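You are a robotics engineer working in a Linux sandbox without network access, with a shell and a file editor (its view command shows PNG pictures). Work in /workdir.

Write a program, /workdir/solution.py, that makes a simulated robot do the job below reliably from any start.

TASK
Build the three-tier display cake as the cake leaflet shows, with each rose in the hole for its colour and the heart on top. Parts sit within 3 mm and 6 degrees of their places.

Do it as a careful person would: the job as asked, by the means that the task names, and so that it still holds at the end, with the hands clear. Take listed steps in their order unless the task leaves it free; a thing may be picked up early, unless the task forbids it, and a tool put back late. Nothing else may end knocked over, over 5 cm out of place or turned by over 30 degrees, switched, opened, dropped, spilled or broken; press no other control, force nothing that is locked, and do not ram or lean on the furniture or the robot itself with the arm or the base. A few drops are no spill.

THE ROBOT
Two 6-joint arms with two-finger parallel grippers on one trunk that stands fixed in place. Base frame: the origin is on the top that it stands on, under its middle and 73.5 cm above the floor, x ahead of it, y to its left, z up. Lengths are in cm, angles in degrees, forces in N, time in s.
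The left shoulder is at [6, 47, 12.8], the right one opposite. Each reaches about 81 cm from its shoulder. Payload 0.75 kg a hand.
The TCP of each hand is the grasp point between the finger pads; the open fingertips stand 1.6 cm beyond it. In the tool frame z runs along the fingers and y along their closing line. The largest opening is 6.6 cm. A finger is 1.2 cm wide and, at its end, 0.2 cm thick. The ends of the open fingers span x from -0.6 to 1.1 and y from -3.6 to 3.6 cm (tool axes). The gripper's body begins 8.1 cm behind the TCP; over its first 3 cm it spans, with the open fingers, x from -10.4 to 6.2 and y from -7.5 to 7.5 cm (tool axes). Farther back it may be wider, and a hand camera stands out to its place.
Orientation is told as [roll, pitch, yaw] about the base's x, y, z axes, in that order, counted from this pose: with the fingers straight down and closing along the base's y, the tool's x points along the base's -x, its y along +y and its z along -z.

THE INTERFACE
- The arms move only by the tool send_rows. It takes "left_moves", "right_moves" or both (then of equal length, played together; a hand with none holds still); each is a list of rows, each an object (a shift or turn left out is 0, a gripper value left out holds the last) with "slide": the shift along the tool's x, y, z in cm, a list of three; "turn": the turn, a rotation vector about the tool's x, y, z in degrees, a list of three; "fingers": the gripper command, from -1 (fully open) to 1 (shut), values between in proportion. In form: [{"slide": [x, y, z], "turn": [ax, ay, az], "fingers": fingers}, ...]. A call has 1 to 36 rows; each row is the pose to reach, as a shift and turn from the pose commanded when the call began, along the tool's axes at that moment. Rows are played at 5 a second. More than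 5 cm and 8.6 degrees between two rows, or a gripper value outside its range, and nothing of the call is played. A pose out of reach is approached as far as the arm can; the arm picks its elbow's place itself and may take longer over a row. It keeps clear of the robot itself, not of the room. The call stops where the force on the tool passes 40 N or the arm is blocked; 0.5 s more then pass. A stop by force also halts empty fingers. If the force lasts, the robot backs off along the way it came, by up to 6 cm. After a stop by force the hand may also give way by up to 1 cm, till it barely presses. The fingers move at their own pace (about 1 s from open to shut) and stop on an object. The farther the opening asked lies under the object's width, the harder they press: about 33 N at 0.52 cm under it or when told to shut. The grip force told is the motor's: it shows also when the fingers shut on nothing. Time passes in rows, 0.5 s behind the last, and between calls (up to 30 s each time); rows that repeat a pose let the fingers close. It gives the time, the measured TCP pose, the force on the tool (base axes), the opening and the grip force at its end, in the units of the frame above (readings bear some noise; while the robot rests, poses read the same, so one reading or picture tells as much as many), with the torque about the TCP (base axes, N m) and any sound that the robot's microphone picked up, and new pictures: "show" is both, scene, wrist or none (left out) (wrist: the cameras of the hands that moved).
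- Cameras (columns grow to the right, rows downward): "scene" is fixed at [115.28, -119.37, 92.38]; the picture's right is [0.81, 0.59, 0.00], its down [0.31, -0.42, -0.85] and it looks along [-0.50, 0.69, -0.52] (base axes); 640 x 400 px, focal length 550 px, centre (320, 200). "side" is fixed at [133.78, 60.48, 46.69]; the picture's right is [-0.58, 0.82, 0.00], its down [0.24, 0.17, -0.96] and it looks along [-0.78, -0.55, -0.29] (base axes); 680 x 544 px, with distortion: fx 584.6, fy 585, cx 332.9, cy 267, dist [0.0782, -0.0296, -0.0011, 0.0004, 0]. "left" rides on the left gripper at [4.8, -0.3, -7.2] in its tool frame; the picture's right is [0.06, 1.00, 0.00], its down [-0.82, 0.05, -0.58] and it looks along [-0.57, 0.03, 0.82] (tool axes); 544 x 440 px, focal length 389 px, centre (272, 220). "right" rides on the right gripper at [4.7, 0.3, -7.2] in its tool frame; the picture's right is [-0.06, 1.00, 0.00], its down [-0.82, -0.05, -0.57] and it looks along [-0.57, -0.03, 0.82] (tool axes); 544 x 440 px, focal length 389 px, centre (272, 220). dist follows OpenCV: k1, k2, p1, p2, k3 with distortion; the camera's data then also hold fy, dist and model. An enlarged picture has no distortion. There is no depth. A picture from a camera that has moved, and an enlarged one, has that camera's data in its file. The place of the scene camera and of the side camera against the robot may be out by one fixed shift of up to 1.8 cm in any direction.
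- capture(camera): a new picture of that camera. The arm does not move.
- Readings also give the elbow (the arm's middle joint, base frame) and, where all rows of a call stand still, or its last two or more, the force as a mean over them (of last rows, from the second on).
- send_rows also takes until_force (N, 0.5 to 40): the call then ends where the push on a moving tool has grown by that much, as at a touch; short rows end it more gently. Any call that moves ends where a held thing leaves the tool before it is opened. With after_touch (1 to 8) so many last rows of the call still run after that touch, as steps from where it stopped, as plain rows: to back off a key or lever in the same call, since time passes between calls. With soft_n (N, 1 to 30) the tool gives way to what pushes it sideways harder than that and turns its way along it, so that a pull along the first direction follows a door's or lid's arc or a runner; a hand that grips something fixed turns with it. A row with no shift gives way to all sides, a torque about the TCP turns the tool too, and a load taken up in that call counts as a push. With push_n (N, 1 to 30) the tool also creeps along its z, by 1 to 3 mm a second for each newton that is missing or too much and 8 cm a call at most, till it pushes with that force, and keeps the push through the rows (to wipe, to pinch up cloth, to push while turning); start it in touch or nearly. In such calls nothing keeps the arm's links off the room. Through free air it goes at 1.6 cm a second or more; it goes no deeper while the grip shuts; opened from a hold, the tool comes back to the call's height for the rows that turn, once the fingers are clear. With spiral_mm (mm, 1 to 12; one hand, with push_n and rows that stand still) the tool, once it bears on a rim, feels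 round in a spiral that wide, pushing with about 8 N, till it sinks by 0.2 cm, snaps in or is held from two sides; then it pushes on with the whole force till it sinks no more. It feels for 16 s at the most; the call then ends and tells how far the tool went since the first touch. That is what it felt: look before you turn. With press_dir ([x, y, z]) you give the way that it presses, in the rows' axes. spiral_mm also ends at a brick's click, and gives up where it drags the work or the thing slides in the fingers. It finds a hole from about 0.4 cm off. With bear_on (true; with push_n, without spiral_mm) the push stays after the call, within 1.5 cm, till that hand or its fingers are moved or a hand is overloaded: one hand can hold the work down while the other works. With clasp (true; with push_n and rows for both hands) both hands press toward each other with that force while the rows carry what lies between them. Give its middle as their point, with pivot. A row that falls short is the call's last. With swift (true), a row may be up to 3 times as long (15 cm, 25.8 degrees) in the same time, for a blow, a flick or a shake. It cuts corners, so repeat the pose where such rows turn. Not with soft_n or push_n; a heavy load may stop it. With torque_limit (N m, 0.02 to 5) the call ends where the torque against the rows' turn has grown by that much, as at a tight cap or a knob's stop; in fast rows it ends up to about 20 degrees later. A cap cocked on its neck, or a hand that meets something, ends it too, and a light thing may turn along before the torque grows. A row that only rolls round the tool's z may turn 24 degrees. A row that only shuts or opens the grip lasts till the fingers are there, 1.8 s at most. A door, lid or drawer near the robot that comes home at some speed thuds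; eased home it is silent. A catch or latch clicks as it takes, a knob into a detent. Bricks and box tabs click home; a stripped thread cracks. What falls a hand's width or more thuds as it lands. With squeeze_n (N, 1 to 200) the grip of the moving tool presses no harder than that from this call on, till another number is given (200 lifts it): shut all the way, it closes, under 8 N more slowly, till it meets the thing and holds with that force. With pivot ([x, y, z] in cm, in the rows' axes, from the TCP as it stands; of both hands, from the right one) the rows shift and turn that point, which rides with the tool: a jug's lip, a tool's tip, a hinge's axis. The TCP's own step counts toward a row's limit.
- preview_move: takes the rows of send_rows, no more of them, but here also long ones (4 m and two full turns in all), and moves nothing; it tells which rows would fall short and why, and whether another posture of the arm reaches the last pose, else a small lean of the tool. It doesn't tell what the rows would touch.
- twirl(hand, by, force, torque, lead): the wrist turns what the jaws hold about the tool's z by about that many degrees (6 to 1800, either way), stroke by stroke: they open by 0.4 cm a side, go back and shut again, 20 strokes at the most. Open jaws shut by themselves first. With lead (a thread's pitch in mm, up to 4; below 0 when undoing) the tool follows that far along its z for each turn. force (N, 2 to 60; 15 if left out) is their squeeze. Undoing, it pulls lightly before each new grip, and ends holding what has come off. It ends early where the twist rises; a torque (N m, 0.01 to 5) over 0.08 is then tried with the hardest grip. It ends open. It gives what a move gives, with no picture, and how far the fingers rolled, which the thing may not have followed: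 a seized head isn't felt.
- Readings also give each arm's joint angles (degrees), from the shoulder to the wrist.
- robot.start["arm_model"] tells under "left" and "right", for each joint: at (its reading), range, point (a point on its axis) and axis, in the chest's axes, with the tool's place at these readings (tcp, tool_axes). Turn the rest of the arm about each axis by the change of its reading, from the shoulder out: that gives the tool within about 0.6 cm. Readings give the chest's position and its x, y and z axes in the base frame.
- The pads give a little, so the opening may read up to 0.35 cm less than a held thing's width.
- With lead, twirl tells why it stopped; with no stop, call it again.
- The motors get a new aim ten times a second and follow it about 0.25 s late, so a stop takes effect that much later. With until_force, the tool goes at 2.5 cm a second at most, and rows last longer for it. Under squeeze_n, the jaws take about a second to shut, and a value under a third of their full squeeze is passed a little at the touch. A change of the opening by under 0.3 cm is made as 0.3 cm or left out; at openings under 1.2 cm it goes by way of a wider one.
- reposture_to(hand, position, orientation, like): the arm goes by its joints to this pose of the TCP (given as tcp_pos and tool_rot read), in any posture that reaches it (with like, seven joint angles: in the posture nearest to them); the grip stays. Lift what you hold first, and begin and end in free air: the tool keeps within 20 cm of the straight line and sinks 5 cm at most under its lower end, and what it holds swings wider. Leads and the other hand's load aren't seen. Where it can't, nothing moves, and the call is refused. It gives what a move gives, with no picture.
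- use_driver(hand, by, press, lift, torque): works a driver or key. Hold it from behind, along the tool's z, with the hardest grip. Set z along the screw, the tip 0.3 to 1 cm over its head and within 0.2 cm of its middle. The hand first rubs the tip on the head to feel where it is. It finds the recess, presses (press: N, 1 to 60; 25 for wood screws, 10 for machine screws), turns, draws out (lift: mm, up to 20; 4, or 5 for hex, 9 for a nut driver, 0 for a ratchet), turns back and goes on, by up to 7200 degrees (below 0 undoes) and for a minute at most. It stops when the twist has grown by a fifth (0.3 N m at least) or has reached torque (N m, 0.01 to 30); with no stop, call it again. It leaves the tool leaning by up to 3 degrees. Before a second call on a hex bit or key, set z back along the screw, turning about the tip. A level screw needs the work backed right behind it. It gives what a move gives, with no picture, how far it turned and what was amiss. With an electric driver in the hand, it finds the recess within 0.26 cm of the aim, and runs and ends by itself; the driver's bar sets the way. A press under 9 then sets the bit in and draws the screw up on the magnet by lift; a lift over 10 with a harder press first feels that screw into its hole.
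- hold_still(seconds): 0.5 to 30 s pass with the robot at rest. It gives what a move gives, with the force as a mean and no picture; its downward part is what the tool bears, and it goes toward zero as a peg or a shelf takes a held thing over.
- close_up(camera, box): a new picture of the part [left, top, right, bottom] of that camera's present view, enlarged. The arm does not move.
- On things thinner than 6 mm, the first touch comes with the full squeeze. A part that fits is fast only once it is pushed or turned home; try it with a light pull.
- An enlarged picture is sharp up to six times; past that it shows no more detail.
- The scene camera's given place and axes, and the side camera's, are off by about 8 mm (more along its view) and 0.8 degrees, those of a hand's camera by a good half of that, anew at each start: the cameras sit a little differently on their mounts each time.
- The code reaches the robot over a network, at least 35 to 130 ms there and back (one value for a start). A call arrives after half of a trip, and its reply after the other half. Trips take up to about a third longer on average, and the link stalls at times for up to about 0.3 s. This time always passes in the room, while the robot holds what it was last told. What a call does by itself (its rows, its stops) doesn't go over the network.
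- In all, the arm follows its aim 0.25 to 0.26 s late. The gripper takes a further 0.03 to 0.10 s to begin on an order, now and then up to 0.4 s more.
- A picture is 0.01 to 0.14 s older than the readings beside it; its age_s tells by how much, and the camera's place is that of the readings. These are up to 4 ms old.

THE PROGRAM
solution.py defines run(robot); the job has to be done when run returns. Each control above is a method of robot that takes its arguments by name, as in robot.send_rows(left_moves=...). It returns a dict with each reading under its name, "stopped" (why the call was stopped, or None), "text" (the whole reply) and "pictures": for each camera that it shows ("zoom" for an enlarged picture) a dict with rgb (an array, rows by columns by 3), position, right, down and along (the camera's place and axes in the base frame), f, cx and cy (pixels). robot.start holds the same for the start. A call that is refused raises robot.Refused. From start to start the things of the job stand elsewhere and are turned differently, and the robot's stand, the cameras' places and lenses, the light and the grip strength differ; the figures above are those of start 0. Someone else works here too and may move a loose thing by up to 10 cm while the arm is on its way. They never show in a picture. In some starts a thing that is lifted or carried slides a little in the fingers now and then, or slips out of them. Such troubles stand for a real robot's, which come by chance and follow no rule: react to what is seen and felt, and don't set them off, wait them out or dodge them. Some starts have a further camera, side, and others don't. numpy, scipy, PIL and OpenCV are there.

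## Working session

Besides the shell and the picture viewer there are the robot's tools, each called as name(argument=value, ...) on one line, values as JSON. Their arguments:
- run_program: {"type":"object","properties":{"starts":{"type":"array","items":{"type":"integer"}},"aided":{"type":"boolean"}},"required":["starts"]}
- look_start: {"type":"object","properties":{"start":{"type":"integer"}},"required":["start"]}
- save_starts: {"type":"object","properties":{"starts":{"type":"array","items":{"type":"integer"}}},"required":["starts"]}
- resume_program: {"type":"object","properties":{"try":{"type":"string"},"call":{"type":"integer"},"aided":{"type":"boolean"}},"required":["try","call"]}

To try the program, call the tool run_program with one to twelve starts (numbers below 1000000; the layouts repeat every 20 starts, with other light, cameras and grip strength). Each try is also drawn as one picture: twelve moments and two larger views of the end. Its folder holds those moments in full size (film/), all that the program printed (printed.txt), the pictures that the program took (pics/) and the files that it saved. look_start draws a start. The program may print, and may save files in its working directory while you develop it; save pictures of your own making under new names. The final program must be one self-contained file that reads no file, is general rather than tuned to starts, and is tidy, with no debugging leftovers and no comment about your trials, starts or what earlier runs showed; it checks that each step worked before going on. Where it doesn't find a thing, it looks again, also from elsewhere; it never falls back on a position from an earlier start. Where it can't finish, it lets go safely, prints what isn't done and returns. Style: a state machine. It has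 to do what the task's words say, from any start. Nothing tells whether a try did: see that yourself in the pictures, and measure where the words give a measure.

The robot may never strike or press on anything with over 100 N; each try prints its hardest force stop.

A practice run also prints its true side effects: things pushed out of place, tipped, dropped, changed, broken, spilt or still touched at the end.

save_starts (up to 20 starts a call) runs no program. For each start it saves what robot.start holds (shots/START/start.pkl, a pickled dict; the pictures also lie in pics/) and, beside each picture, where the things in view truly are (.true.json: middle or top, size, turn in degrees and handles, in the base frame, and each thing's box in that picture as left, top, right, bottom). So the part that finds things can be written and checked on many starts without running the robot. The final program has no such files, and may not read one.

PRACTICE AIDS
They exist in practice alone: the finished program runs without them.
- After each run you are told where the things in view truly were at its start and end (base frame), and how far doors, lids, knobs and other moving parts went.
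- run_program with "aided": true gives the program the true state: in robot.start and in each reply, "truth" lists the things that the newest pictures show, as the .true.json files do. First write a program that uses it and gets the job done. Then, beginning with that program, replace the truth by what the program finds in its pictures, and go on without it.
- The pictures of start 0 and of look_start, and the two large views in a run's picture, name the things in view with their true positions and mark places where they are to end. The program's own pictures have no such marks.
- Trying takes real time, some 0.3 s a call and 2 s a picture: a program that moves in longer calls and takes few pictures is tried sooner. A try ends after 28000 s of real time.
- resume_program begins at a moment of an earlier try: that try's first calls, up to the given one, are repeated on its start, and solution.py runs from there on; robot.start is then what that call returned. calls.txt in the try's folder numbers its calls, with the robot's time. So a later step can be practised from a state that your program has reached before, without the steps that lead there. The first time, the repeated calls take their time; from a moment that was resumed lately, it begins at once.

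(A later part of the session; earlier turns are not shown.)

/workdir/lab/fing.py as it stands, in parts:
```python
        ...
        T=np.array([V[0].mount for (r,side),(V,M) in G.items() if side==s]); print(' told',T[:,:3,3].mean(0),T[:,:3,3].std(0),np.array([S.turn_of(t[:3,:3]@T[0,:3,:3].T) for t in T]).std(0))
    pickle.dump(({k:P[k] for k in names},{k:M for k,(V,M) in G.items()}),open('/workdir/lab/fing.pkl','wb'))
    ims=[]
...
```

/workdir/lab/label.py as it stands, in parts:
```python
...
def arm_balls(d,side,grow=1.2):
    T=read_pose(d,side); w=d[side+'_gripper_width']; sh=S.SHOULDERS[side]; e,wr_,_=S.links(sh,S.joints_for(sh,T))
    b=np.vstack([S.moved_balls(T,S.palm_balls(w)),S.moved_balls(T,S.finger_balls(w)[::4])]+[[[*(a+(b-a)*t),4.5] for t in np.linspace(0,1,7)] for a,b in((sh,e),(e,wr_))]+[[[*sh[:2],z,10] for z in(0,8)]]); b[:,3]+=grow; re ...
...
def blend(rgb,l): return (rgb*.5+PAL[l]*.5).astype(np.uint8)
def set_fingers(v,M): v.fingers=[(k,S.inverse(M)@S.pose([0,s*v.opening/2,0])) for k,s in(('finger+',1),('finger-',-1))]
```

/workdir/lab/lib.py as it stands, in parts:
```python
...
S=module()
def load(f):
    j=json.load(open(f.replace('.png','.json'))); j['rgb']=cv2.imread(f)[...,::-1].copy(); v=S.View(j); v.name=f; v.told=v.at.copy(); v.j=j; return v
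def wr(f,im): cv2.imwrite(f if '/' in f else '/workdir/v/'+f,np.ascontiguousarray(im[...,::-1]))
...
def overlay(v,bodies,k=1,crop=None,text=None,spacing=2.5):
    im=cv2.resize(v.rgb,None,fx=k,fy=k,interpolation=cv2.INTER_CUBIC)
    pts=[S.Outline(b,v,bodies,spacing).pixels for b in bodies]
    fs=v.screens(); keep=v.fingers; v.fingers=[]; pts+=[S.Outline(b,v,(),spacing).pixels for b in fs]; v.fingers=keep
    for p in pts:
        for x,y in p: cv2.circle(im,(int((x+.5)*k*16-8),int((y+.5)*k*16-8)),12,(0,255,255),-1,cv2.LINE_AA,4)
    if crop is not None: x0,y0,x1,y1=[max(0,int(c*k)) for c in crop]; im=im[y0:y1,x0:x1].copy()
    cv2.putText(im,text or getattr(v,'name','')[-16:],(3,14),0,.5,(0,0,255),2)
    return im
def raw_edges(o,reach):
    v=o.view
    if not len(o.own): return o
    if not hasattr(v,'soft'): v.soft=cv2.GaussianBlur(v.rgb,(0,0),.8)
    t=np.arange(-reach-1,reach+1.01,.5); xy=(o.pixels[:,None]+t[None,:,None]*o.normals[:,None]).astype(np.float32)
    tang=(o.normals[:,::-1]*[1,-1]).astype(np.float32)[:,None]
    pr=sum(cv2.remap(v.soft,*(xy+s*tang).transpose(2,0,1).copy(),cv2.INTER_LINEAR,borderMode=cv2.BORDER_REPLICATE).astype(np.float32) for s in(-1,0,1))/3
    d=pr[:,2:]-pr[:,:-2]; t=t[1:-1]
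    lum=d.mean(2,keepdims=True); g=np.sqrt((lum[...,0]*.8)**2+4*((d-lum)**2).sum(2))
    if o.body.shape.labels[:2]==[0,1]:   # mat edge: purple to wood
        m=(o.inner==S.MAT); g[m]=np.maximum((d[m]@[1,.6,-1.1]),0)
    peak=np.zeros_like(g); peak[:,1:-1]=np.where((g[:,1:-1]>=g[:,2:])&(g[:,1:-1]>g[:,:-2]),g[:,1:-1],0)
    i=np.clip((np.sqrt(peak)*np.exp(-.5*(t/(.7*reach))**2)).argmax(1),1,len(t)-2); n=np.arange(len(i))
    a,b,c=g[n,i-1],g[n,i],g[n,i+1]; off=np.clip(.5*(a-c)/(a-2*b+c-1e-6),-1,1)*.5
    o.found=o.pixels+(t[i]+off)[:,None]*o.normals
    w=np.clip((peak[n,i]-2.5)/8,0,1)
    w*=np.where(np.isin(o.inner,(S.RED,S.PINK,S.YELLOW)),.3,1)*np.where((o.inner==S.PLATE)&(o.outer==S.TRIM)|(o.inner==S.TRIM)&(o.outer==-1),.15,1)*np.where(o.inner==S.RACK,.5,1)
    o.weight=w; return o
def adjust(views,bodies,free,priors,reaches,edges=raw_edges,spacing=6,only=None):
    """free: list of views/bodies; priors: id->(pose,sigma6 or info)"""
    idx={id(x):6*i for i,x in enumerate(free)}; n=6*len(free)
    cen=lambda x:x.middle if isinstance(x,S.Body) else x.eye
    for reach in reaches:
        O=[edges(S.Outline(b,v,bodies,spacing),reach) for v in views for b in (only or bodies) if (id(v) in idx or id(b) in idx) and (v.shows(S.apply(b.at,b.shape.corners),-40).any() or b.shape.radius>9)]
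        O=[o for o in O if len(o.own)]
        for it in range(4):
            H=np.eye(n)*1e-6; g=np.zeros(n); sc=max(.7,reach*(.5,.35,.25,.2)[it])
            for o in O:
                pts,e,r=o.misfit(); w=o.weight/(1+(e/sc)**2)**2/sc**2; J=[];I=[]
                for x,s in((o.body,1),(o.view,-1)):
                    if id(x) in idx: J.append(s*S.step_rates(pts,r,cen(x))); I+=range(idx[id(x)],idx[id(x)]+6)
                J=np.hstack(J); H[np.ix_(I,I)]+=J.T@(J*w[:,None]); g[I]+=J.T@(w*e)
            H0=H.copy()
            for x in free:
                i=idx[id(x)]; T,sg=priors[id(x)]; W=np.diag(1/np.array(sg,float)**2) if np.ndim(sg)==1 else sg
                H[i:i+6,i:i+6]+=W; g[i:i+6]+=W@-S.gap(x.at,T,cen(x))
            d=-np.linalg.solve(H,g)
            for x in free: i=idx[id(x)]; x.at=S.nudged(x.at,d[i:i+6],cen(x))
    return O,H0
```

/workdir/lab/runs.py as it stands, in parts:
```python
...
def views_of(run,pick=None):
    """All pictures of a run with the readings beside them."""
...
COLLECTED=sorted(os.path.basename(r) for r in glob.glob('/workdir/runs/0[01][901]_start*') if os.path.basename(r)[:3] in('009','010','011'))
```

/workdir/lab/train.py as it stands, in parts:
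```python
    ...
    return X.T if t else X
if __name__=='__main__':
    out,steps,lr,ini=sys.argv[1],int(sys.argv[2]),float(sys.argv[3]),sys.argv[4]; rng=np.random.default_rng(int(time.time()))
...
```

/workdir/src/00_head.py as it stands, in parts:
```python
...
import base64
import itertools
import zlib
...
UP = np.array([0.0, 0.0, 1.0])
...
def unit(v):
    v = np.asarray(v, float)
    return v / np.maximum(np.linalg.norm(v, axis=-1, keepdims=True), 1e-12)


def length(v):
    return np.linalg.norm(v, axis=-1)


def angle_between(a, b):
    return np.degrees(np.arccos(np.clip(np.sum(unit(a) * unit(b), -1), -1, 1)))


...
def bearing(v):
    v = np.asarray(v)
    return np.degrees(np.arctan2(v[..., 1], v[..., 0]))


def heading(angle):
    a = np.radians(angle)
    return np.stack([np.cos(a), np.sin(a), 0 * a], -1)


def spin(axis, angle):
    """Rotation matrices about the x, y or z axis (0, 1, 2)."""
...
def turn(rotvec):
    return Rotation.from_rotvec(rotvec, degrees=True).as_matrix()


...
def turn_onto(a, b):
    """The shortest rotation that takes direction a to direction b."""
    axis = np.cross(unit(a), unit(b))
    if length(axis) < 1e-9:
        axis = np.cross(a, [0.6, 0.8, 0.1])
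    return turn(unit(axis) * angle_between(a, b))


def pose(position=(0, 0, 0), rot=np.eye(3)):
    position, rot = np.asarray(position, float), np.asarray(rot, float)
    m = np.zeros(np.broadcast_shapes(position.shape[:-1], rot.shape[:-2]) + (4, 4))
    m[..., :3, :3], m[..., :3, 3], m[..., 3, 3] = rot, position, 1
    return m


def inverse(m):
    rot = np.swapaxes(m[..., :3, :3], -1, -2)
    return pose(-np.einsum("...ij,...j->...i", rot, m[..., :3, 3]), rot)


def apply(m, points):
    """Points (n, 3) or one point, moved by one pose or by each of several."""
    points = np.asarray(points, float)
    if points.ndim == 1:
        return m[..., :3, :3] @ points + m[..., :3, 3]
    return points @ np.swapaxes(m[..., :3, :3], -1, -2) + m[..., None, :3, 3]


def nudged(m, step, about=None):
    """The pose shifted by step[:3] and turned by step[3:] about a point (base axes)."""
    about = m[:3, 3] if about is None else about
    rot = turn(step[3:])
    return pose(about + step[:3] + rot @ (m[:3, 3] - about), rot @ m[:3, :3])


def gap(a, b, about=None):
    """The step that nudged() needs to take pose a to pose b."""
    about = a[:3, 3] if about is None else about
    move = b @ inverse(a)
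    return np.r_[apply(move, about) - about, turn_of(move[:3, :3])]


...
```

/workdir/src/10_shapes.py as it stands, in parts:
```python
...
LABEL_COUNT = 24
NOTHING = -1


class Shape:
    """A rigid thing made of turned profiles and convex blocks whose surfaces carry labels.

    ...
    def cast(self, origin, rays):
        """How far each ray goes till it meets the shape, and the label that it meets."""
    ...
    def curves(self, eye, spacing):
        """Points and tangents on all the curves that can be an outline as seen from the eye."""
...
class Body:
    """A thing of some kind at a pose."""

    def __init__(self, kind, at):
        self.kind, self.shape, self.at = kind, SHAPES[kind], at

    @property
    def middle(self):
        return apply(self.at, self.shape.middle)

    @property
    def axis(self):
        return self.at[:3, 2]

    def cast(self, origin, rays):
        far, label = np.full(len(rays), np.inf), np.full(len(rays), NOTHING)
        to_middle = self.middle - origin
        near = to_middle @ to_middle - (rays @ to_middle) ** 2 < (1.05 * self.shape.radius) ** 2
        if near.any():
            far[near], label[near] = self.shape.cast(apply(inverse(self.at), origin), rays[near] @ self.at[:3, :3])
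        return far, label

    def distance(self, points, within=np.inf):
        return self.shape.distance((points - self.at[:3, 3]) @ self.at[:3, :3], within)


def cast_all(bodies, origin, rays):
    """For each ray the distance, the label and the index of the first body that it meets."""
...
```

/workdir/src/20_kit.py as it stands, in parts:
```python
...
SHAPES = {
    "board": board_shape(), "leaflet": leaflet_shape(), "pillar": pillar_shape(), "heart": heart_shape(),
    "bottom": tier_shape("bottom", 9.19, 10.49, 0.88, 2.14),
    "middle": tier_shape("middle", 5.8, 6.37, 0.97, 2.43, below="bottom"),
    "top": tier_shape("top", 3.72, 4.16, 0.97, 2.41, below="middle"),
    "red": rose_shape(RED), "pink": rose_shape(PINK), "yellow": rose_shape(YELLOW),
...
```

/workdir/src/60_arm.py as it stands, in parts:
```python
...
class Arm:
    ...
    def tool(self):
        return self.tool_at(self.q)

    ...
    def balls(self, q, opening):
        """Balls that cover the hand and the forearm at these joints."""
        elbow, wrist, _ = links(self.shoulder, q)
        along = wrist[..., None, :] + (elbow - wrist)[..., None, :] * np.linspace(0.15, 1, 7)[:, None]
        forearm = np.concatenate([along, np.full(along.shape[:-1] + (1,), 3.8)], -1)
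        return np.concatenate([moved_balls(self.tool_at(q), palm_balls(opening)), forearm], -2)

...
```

View /workdir/v/a.png

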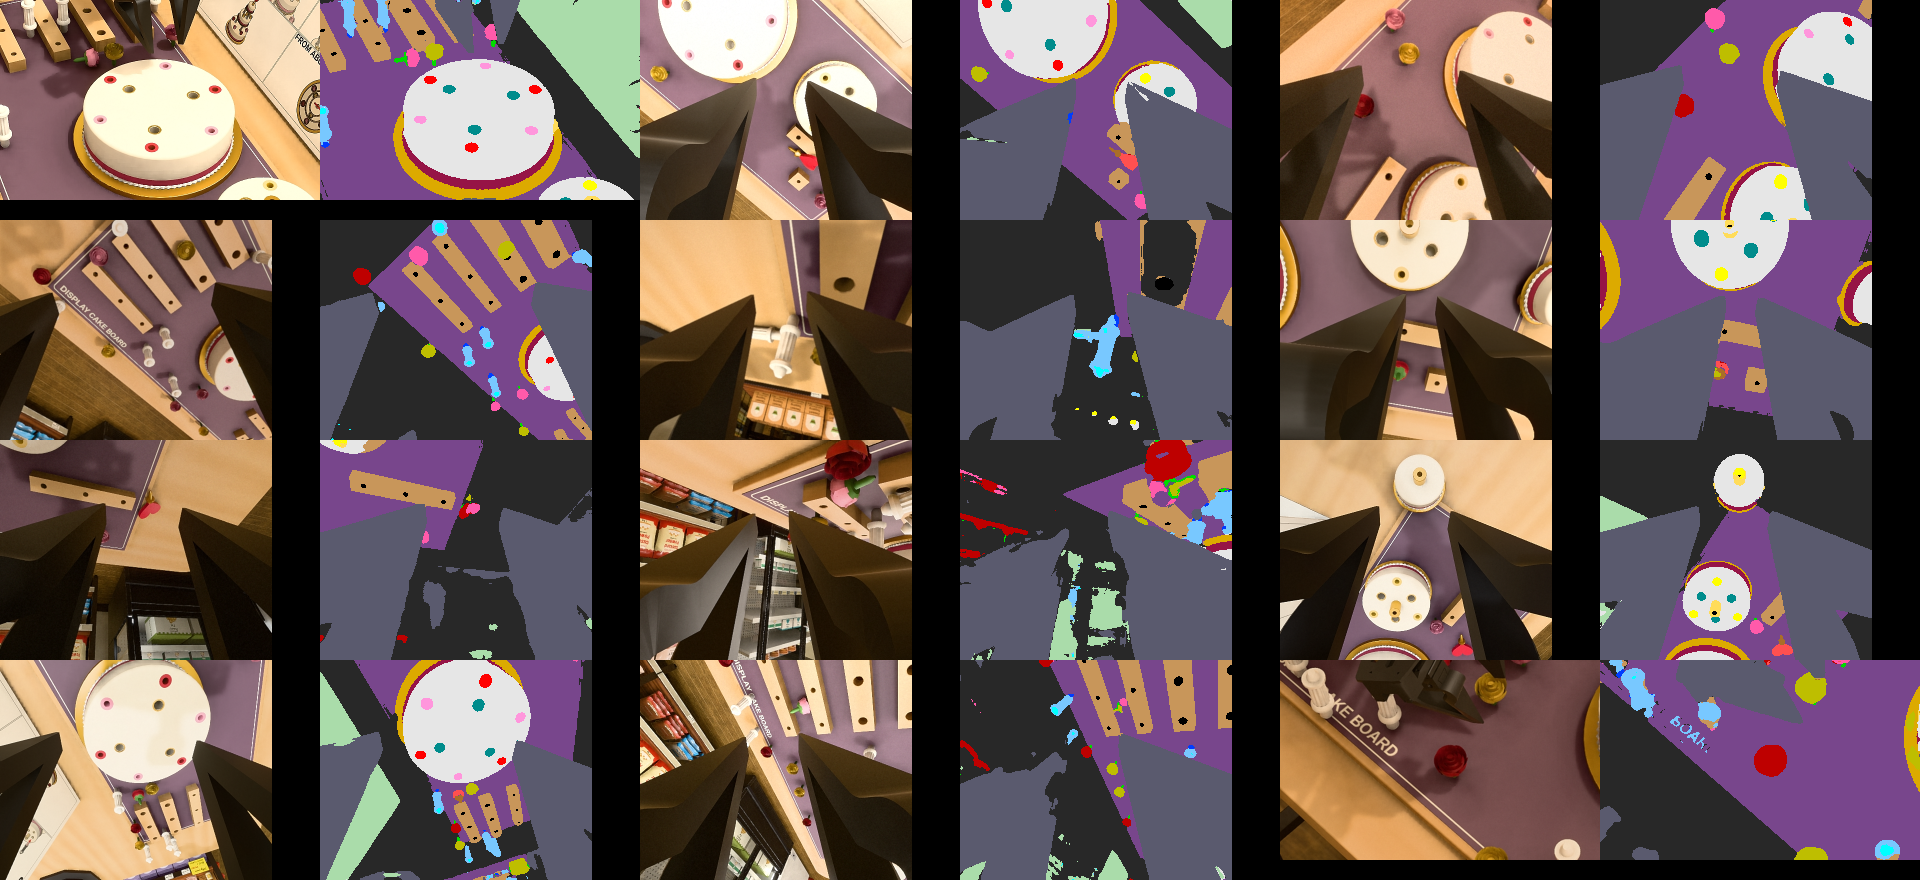

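```bash
cd /workdir && python3 - <<'EOF'
s=open('src/10_shapes.py').read()
s=s.replace('''    """A thing of some kind at a pose."""

    def __init__(self, kind, at):
        self.kind, self.shape, self.at = kind, SHAPES[kind], at
''','''    """A thing of some kind at a pose.  `doubt` is the covariance of a step (as in nudged) about its middle."""

    def __init__(self, kind, at, doubt=None):
        self.kind, self.shape, self.at = kind, SHAPES[kind], at
        self.doubt = spread(1, 20) if doubt is None else doubt
''')
open('src/10_shapes.py','w').write(s)
s=open('src/00_head.py').read()
s+='''

def spread(shift, angle):
    """The covariance of a step, from the deviations of its shift and its turn (one number or three for each)."""
    return np.diag(np.r_[np.broadcast_to(shift, 3), np.broadcast_to(angle, 3)] ** 2.0)


def lever(arm):
    """Changes a step about one point into the same step about the point that lies `arm` away."""
    m = np.eye(6)
    m[:3, 3:] = np.radians(np.cross(np.eye(3), arm)).T
    return m
'''
open('src/00_head.py','w').write(s)
EOF
cat > src/30_views.py <<'EOF'

# ---------------------------------------------------------------------------------------------- pictures

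class View:
    """A labelled picture, with the pose of its camera (axes: right, down, along) and what rides with the camera."""

    def __init__(self, picture):
        axes = np.column_stack([picture["right"], picture["down"], picture["along"]])
        self.at = pose(picture["position"], Rotation.from_matrix(axes).as_matrix())
        self.doubt = spread(1.5, 1)
        self.f, self.centre = picture["f"], np.array([picture["cx"], picture["cy"]]) - 0.5
        self.rgb = np.asarray(picture["rgb"])
        self.size = np.array(self.rgb.shape[1::-1])
        self.riders = []

    @functools.cached_property
    def chances(self):
        return LABELLER.chances(self.rgb)

    @property
    def eye(self):
        return self.at[:3, 3]

    middle = eye

    def local(self, points):
        return (points - self.eye) @ self.at[:3, :3]

    def project(self, points):
        p = self.local(points)
        return p[..., :2] / np.maximum(p[..., 2:], 1e-3) * self.f + self.centre

    def rays(self, pixels):
        flat = (np.asarray(pixels, float) - self.centre) / self.f
        return unit(np.concatenate([flat, np.ones(flat.shape[:-1] + (1,))], -1)) @ self.at[:3, :3].T

    def shows(self, points, border=0):
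        pixels = self.project(points)
        inside = ((pixels >= border) & (pixels <= self.size - 1 - border)).all(-1)
        return inside & (self.local(points)[..., 2] > 1)

    def may_show(self, body):
        p = self.local(body.middle)
        slopes = np.vstack([-self.centre, self.size - self.centre]) / self.f
        beyond = (p[:2] - slopes * p[2]) * [[-1], [1]] / np.hypot(1, slopes)
        return max(beyond.max(), -p[2]) < body.shape.radius

    def chances_at(self, pixels):
        """The chances of the labels at a table of pixels; outside the picture they are all 0."""
        return cv2.remap(self.chances, (pixels.astype(np.float32) - 0.5) / 2, None, cv2.INTER_LINEAR)

    def screens(self):
        return [Body(kind, self.at @ at) for kind, at in self.riders]

    def blind_to(self, balls):
        """Wipes the labels where balls stand in front of the camera."""
        mask = np.ones(self.chances.shape[:2], np.uint8)
        for p, pixel, radius in zip(self.local(balls[:, :3]), self.project(balls[:, :3]), balls[:, 3]):
            if p[2] > max(radius, 0.4 * length(p)):
                cv2.circle(mask, tuple(int(x / 2) for x in pixel), int(radius * self.f * length(p) / p[2] ** 2 / 2) + 1, 0, -1)
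        self.chances *= mask[..., None]


class Outline:
    """Points on a body where the label changes in a view, with the normals in the picture."""

    def __init__(self, body, view, others=(), spacing=5.0):
        eye = apply(inverse(body.at), view.eye)
        away = max(length(eye - body.shape.middle), 0.6 * body.shape.radius)
        own, tangents = body.shape.curves(eye, spacing * away / view.f)
        seen = view.shows(apply(body.at, own), 3)
        own, tangents = own[seen], tangents[seen]
        points = apply(body.at, own)
        pixels = view.project(points)
        normals = unit(view.project(apply(body.at, own + 1e-3 * tangents)) - pixels)[:, ::-1] * [1, -1]
        sides = body.cast(view.eye, view.rays(np.vstack([pixels - 0.25 * normals, pixels + 0.25 * normals])))[1]
        sides = np.where(sides == OTHER, NOTHING, sides).reshape(2, -1)
        normals[sides[0] < sides[1]] *= -1
        keep = sides[0] != sides[1]
        if keep.any():
            count, away = keep.sum(), length(points[keep] - view.eye)
            near = np.vstack([pixels[keep] - 2 * normals[keep], pixels[keep] + 2 * normals[keep]])
            far = cast_all([other for other in others if other is not body], view.eye, view.rays(near))[0]
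            keep[keep] = far.reshape(2, count).min(0) > away - 0.15 - 0.005 * away
        self.body, self.view = body, view
        self.own, self.normals = own[keep], normals[keep]
        self.inner, self.outer = sides.max(0)[keep], sides.min(0)[keep]
        self.found, self.strength = pixels[keep], np.zeros(len(self.own))

    def contrast(self):
        """For each point what the labels count: 1 if they belong inside of the edge, -1 if outside."""
        labels = np.arange(LABEL_COUNT)
        inside, outside = labels == self.inner[:, None], labels == self.outer[:, None]
        rim = self.outer == NOTHING
        if self.body.kind in SMALL_PARTS:
            inside[rim] = np.isin(labels, self.body.shape.labels)
        outside[rim] = ~inside[rim] & ((labels != FINGER) | (self.body.kind in SMALL_PARTS))
        return inside.astype(np.float32) - outside

    def seek(self, reach):
        """Looks along each normal for the place where the inner label gives way to the outer one."""
        step = 1 if reach < 9 else 2
        offsets = np.arange(-reach - 3 * step, reach + 3.1 * step, step)
        pixels = self.view.project(apply(self.body.at, self.own))
        chances = self.view.chances_at(pixels[:, None] + offsets[:, None] * self.normals[:, None])
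        profile = (chances @ self.contrast()[:, :, None])[..., 0]
        runs = sliding_window_view(profile, 6, 1)
        strength = np.minimum(runs[..., :3].max(2), -runs[..., 3:].min(2)) * (runs[..., 2] > 0) * (runs[..., 3] <= 0)
        best = np.arange(len(pixels)), (strength * np.exp(-(offsets[2:-3] / reach) ** 2)).argmax(1)
        before, after = runs[best][:, 2:4].T
        offset = offsets[2:-3][best[1]] + step * np.clip(before / np.maximum(before - after, 1e-6), 0, 1)
        self.found, self.strength = pixels + offset[:, None] * self.normals, np.maximum(strength[best], 0)
        return self

    def misfit(self):
        """The points, how far each lies from its edge (px), how that changes as it moves, and how much is usual."""
        points = apply(self.body.at, self.own)
        view = self.view
        p = view.local(points)
        error = ((view.project(points) - self.found) * self.normals).sum(1)
        sideways = (self.normals * p[:, :2]).sum(1) / p[:, 2]
        rate = np.column_stack([self.normals, -sideways]) * (view.f / p[:, 2:]) @ view.at[:3, :3].T
        return points, error, rate, np.hypot(0.6, LABEL_BLUR[self.inner] * view.f / p[:, 2])

    def matched(self):
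        """For each point how surely it lies on its edge."""
        _, error, _, usual = self.misfit()
        return self.strength * np.exp(-(error / usual) ** 2 / 8)


def step_rates(points, rate, about):
    """How the misfit changes with a step (as in nudged) of the points about a centre."""
    return np.hstack([rate, np.radians(np.cross(points - about, rate))])


def outlines_of(views, bodies, others, spacing=6.0):
    result = []
    for view in views:
        shown = [body for body in others if view.may_show(body)] + view.screens()
        result += [Outline(body, view, shown, spacing) for body in bodies if view.may_show(body)]
    return [outline for outline in result if len(outline.own)]


def adjust(views, bodies, free, reaches, others=None, start=None):
    """Moves the free views and bodies till the outlines lie on the edges of the labels, and lessens their doubt.

    Their present poses and doubts are the prior; `start` may give other poses to begin from.  It returns the outlines.
    """
    slots = {id(item): np.arange(6 * i, 6 * i + 6) for i, item in enumerate(free)}
    priors = [(item.at, np.linalg.inv(item.doubt)) for item in free]
    for item, at in zip(free, start or ()):
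        item.at = at
    for reach in reaches:
        outlines = [outline.seek(reach) for outline in outlines_of(views, bodies, bodies if others is None else others)]
        for share in (0.5, 0.3, 0.2):
            matrix, slope = np.zeros((6 * len(free),) * 2), np.zeros(6 * len(free))
            for outline in outlines:
                movers = [(item, sign) for item, sign in ((outline.body, 1), (outline.view, -1)) if id(item) in slots]
                if movers:
                    points, error, rate, usual = outline.misfit()
                    scale = np.maximum(usual, share * reach / 2)
                    weight = outline.strength / (scale * (1 + (error / scale) ** 2 / 6)) ** 2
                    weight /= 1 + outline.strength.sum() / (10 + 8 * outline.body.shape.radius)
                    rates = np.hstack([sign * step_rates(points, rate, item.middle) for item, sign in movers])
                    slot = np.concatenate([slots[id(item)] for item, _ in movers])
                    matrix[np.ix_(slot, slot)] += rates.T @ (rates * weight[:, None])
                    slope[slot] += rates.T @ (weight * error)
            for item, (at, firmness) in zip(free, priors):
                slot = slots[id(item)]
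                matrix[np.ix_(slot, slot)] += firmness
                slope[slot] -= firmness @ gap(item.at, at, item.middle)
            doubt = np.linalg.inv(matrix)
            for item, step in zip(free, (-doubt @ slope).reshape(-1, 6)):
                item.at = nudged(item.at, step, item.middle)
    for item in free:
        item.doubt = doubt[np.ix_(slots[id(item)], slots[id(item)])]
    return outlines


def agreement(outlines):
    """The share of the outlines' points that lie on their edges."""
    return sum(outline.matched().sum() for outline in outlines) / (sum(len(outline.own) for outline in outlines) + 5)
EOF
cat > src/40_search.py <<'EOF'

# ---------------------------------------------------------------------------------------------- finding things

def evenly_round(count):
    """Directions spread evenly over the sphere."""
    z = 1 - (2 * np.arange(count) + 1) / count
    return heading(137.5 * np.arange(count)) * np.sqrt(1 - z * z)[:, None] + z[:, None] * UP


SIGHT_LINES = evenly_round(120)
INNER_PROBES, OUTER_PROBES = 30, 14
SEARCH_AREA = np.array([(15, -60, 0.2), (80, 60, 26)])


@functools.cache
def probes_of(kind):
    """For each line of sight some points on the shape with their labels, then some points just beside it."""
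    shape, random, size = SHAPES[kind], np.random.default_rng(0), 56
    across = np.linspace(-1.25, 1.25, size) * shape.radius
    grid = np.stack([*np.meshgrid(across, across), np.zeros((size, size))], -1).reshape(-1, 3)
    points, labels = [], []
    for sight in SIGHT_LINES:
        eye, plane = shape.middle + 60 * sight, shape.middle + grid @ turn_onto(UP, sight).T
        rays = unit(plane - eye)
        far, label = shape.cast(eye, rays)
        hits = np.flatnonzero(label >= 0)
        odds = np.bincount(label[hits])[label[hits]] ** -0.6
        inner = random.choice(hits, INNER_PROBES, replace=False, p=odds / odds.sum())
        beside = cv2.distanceTransform((label < 0).reshape(size, size).astype(np.uint8), cv2.DIST_L2, 3).ravel()
        outer = random.choice(np.flatnonzero((beside > 1.5) & (beside < 4)), OUTER_PROBES, replace=False)
        points.append(np.vstack([eye + rays[inner] * far[inner, None], plane[outer]]))
        labels.append(label[inner])
    return np.array(points, np.float32), np.array(labels)


class Evidence:
    """What a view shows beyond the bodies that are known."""

    def __init__(self, view, bodies):
        self.view, self.shape = view, view.chances.shape[:2]
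        self.rays = view.rays(np.indices(self.shape)[::-1].reshape(2, -1).T * 2 + 0.5)
        self.far, self.loose = np.full(len(self.rays), np.inf), view.chances.reshape(-1, LABEL_COUNT).copy()
        for body in view.screens() + list(bodies):
            self.explain(body)

    def explain(self, body):
        if self.view.may_show(body):
            far = body.cast(self.view.eye, self.rays)[0]
            self.far = np.minimum(self.far, far)
            covered = cv2.dilate(np.isfinite(far).reshape(self.shape).astype(np.uint8), np.ones((5, 5)))
            self.loose[np.ix_(np.flatnonzero(covered), body.shape.labels)] = 0

    def choose(self, kind):
        """Prepares what each pixel says for and against a thing of this kind."""
        labels = np.arange(LABEL_COUNT)
        own = np.isin(labels, SHAPES[kind].labels)
        self.support = self.loose @ own.astype(np.float32)
        chances = self.view.chances.reshape(-1, LABEL_COUNT)
        self.against = chances @ (~own & ((labels < PILLAR) | (labels == LEAFLET))).astype(np.float32)
        self.against += 0.3 * chances @ (~own & (labels >= PILLAR) & (labels < FINGER)).astype(np.float32)

    def cells(self, points):
        """The cells that show points, and whether the points can be seen there."""
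        column, row = np.moveaxis((self.view.project(points) + 0.5) // 2, -1, 0)
        inside = (column >= 0) & (column < self.shape[1]) & (row >= 0) & (row < self.shape[0])
        cells = np.where(inside, row * self.shape[1] + column, 0).astype(int)
        return cells, inside & (length(points - self.view.eye) < self.far[cells] + 0.3)

    def votes(self, points):
        cells, seen = self.cells(points)
        return seen * (self.support[cells] - self.against[cells])

    def scores(self, kind, poses):
        """How well a thing at each of the poses fits the view (up to 1), and the share of it that is in sight."""
        points, labels = probes_of(kind)
        sight = ((apply(inverse(poses), self.view.eye) - SHAPES[kind].middle) @ SIGHT_LINES.T).argmax(1)
        cells, seen = self.cells(apply(poses, points[sight]))
        inner, outer, n = cells[:, :INNER_PROBES], cells[:, INNER_PROBES:], INNER_PROBES
        fit = (self.support[inner] + self.loose[inner, labels[sight]]) / 2 - self.against[inner]
        telling = np.minimum(self.support[inner] + self.against[inner], 1)
        excess = (seen[:, n:] * self.support[outer]).mean(1)
        return (seen[:, :n] * fit).mean(1) - 0.5 * excess, (seen[:, :n] * telling).mean(1)


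class Search:
    """Looks through views for things that the known bodies don't explain."""

    def __init__(self, views, bodies):
        self.views, self.bodies = views, list(bodies)
        self.evidence = [Evidence(view, bodies) for view in views]
        self.random = np.random.default_rng(len(bodies))

    def scores(self, kind, poses):
        return np.sum([evidence.scores(kind, poses) for evidence in self.evidence], 0)

    def seeds(self, kind, area):
        """A few points on which the views agree that they belong to such a thing."""
        points = [np.zeros((0, 3))]
        for evidence in self.evidence:
            cells = np.flatnonzero(evidence.support > 0.6)
            rays = evidence.rays[self.random.choice(cells, min(len(cells), 150), replace=False)]
            along = evidence.view.eye + rays[:, None] * np.arange(5, 220, 0.5)[:, None]
            points.append(along[((along > area[0]) & (along < area[1])).all(2)])
        points = np.vstack(points)
        votes = sum(evidence.votes(points) for evidence in self.evidence) - 0.01 * points[:, 2]
        for _ in range(4):
            if len(points) and votes.max() > 0.5:
                seed = points[votes.argmax()]
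                votes[length(points - seed) < 0.7 * SHAPES[kind].radius] = 0
                yield seed

    def best_pose(self, kind, seed):
        """The pose through a point that fits best, by a random search that narrows."""
        random, shape, count = self.random, SHAPES[kind], 900
        tilts = np.choose(random.integers(4, size=count), [0, 90, *np.degrees(np.arccos(random.uniform(-1, 1, (2, count))))])
        tilts = tilts if kind in SMALL_PARTS else np.abs(random.normal(0, 7, count))
        rot = spin(2, random.uniform(0, 360, count)) @ spin(1, tilts) @ spin(2, random.uniform(0, 360, count))
        anchors = random.choice(probes_of(kind)[0][:, :INNER_PROBES].reshape(-1, 3), count)
        poses = pose(seed, rot) @ pose(-anchors)
        for size in (1, 0.8, 0.6, 0.45, 0.3, 0.2, 0.12, 0):
            score = self.scores(kind, poses)[0] - np.maximum(-0.2 - apply(poses, shape.corners[::5])[..., 2].min(1), 0)
            best = poses[np.argsort(-score)[:20]]
            steps = random.normal(0, size * np.r_[[0.13 * shape.radius] * 3, [14 if kind in SMALL_PARTS else 4] * 2, 20], (240, 6))
            moves = pose(shape.middle + steps[:, :3], turn(steps[:, 3:])) @ pose(-shape.middle)
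            poses = np.vstack([best, np.tile(best, (12, 1, 1)) @ moves])
        return poses[0]

    def refine(self, kind, at):
        """The body near a pose, fitted to the edges.  A tier is tried at several turns."""
        trials = []
        for angle in (0,) if kind in SMALL_PARTS else range(0, 120, 20):
            body = Body(kind, at @ pose(rot=spin(2, angle)), spread(1.5, 25))
            outlines = adjust(self.views, [body], [body], (14, 9, 6, 4), self.bodies)
            trials.append((agreement(outlines), len(trials), body))
        return max(trials)[2]

    def find(self, kind, area=SEARCH_AREA):
        """The likeliest further thing of a kind, or None."""
        for evidence in self.evidence:
            evidence.choose(kind)
        poses = np.array([self.best_pose(kind, seed) for seed in self.seeds(kind, area)])
        if not len(poses):
            return None
        for at in poses[np.argsort(-self.scores(kind, poses)[0])[:2]]:
            body = self.refine(kind, at)
            score, sight = self.scores(kind, body.at[None])[:, 0]
            if score > max(0.9, 0.4 * sight):
                body.score = score, sight
                self.bodies.append(body)
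                for evidence in self.evidence:
                    evidence.explain(body)
                return body
        return None
EOF
sed -i 's/^import itertools/import functools\nimport itertools/' src/00_head.py
python3 - <<'EOF'
s=open('/workdir/src/10_shapes.py').read()
s=s.replace('''NOTHING = -1
''','''NOTHING = -1
LABEL_BLUR = np.array([{RED: 0.07, PINK: 0.07, YELLOW: 0.07, STEM: 0.035, TRIM: 0.05, LEAFLET: 0.1}.get(label, 0.02)
                       for label in range(LABEL_COUNT)])  # how far the true edges may lie from the shapes' edges
SMALL_PARTS = {"pillar": 6, "red": 3, "pink": 3, "yellow": 3, "heart": 1}
''')
open('/workdir/src/10_shapes.py','w').write(s)
s=open('/workdir/lab/lib.py').read()
a=s.index('def raw_edges'); b=s.index('def adjust')
raw=s[a:b].replace('o.pixels','px').replace("    if not hasattr(v,'soft')","    px=v.project(S.apply(o.body.at,o.own))\n    if not hasattr(v,'soft')").replace('o.weight=w','o.strength=w')
s=s[:a]+raw
s=s.replace('''    pts=[S.Outline(b,v,bodies,spacing).pixels for b in bodies]
    fs=v.screens(); keep=v.fingers; v.fingers=[]; pts+=[S.Outline(b,v,(),spacing).pixels for b in fs]; v.fingers=keep
''','''    pts=[o.found for o in S.outlines_of([v],bodies,bodies,spacing)]+[S.Outline(b,v,(),spacing).found for b in v.screens()]
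''')
open('/workdir/lab/lib.py','w').write(s)
s=open('/workdir/lab/label.py').read().replace('v.fingers=','v.riders='); open('/workdir/lab/label.py','w').write(s)
EOF
cat > lab/d1.py <<'EOF'
from label import *
import time
FM=pickle.load(open('/workdir/lab/fing.pkl','rb'))[1]
def arm_mask(v):
    for side in('left','right'):
        if side!=v.cam: v.blind_to(arm_balls(v.reading,side,.5))
def scene_fit(r):
    V=[v for v in views_of(r) if not v.distorted and v.i>0]; t0=time.time()
    board=S.Body('board',S.pose([45,0,0]),S.spread([2.5,2.5,.001],.001)); leaf=S.Body('leaflet',S.pose([28,0,0]),S.spread([4,4,.001],[.001,.001,5]))
    sc=[v for v in V if v.cam=='scene']
    for v in sc[:4]: arm_mask(v)
    O=S.adjust(sc[:1],[board],[sc[0],board],(24,20,14,10,6,4,3)); print(r,'scene',S.agreement(O).round(2),board.at[:3,3],S.gap(sc[0].told,sc[0].at))
    O=S.adjust(sc[:1],[leaf],[leaf],(40,30,20,14,10,6,4,3)); print(' leaf',S.agreement(O).round(2),leaf.at[:3,3],S.bearing(leaf.at[:3,0]).round(1))
    B=[board,leaf]
    for v in sc[1:4]: v.at=sc[0].at; v.doubt=sc[0].doubt*4; O=S.adjust([v],B,[v],(10,6,4,3))
    return V,B,sc
if __name__=='__main__':
    r=COLLECTED[int(sys.argv[1])]; V,B,sc=scene_fit(r); use=sc[1:4]
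    for side in('left','right'):
        H=[v for v in V if v.cam==side]
        if (r,side) not in FM: continue
        M=FM[r,side]; e=np.zeros(6)
        for n,v in enumerate(H[3:8]):
            set_fingers(v,M); v.at=S.nudged(v.tool,e)@M; L=S.lever(v.eye-v.tool[:3,3]); v.doubt=L@(S.spread(1,2) if n else S.spread(2,3))@L.T; t=time.time()
            O=S.adjust([v],B,[v],(60,40,30,20,12,8,5,3)); a=S.agreement(O); ee=S.gap(v.tool,v.at@S.inverse(M)); print(side,a.round(2),ee,np.sqrt(np.diag(v.doubt)),round(time.time()-t,2))
            if a>.4: e=ee; use.append(v)
    t=time.time(); s=S.Search(use,B); print('evidence',time.time()-t)
    for k,n in{'bottom':1,'middle':1,'top':1,**S.SMALL_PARTS}.items():
        for i in range(n):
            t=time.time(); b=s.find(k)
            if b is None: print(k,'none'); break
            print(k,b.middle,S.angle_between(b.axis,S.UP).round(),np.array(b.score),round(time.time()-t,1))
    B=s.bodies; wr('a.png',grid([overlay(v,B,.9) for v in use[:9]],3))
EOF
python3 lab/d1.py 0
```

```text
009_start0 scene 0.23 [42.26  4.2  -0.  ] [ 0.99 -1.51  1.18  0.96 -0.08  0.08]
 leaf 0.34 [28.14  0.91  0.  ] 0.4
left 0.46 [2.52 0.27 7.89 5.51 4.53 0.31] [0.18 0.43 0.16 0.76 0.29 0.08] 0.19
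left 0.28 [ 0.77  1.42  0.7   6.49  3.92 -0.09] [0.12 0.3  0.21 0.63 0.3  0.22] 0.2
left 0.47 [-0.08  1.65 -0.18  4.36  2.46  0.66] [0.15 0.17 0.07 0.3  0.28 0.09] 0.18
left 0.54 [0.02 2.03 0.04 4.32 0.16 1.03] [0.09 0.15 0.12 0.25 0.21 0.14] 0.19
left 0.45 [ 2.9   2.8   3.43  3.88  5.26 -1.4 ] [0.62 0.87 0.15 1.17 0.88 0.09] 0.21
right 0.57 [ 0.27  1.93 -0.2   0.43  0.39 -0.65] [0.06 0.06 0.03 0.12 0.12 0.06] 0.21
right 0.43 [-0.07  1.76 -0.31  0.3  -0.26 -0.19] [0.05 0.05 0.03 0.12 0.1  0.07] 0.21
right 0.58 [ 0.22  1.65 -0.1   1.16  0.3  -0.65] [0.11 0.19 0.04 0.36 0.2  0.06] 0.21
right 0.59 [-0.09  1.78 -0.2   1.17 -0.76 -0.67] [0.07 0.09 0.03 0.22 0.14 0.08] 0.19
right 0.48 [ 0.03  1.92  0.63  0.8   0.98 -0.06] [0.06 0.04 0.06 0.05 0.1  0.04] 0.24
evidence 1.383866310119629
bottom [46.88  0.79  4.08] 0.0 [4.72 6.09] 2.6
middle [38.26 24.15  4.77] 1.0 [2.87 4.07] 2.3
top [41.34 43.75  4.2 ] 13.0 [2.9  5.13] 2.1
pillar [ 52.   -21.8    4.48] 1.0 [3.67 5.58] 1.4
pillar [ 62.61 -14.79   2.28] 91.0 [1.79 4.19] 0.9
pillar [ 57.64 -18.79   2.99] 66.0 [2.23 4.  ] 0.8
pillar none
red [63.73 22.21  4.52] 53.0 [1.39 2.99] 0.9
red [ 50.19 -33.6    2.43] 76.0 [1.39 2.06] 0.8
red none
pink none
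yellow [ 46.29 -16.77   2.95] 7.0 [4.5  6.05] 1.3
yellow [ 57.25 -26.12   2.95] 2.0 [2.47 3.79] 0.9
yellow [56.6  20.97  3.05] 2.0 [2.   4.52] 0.8
heart none
```

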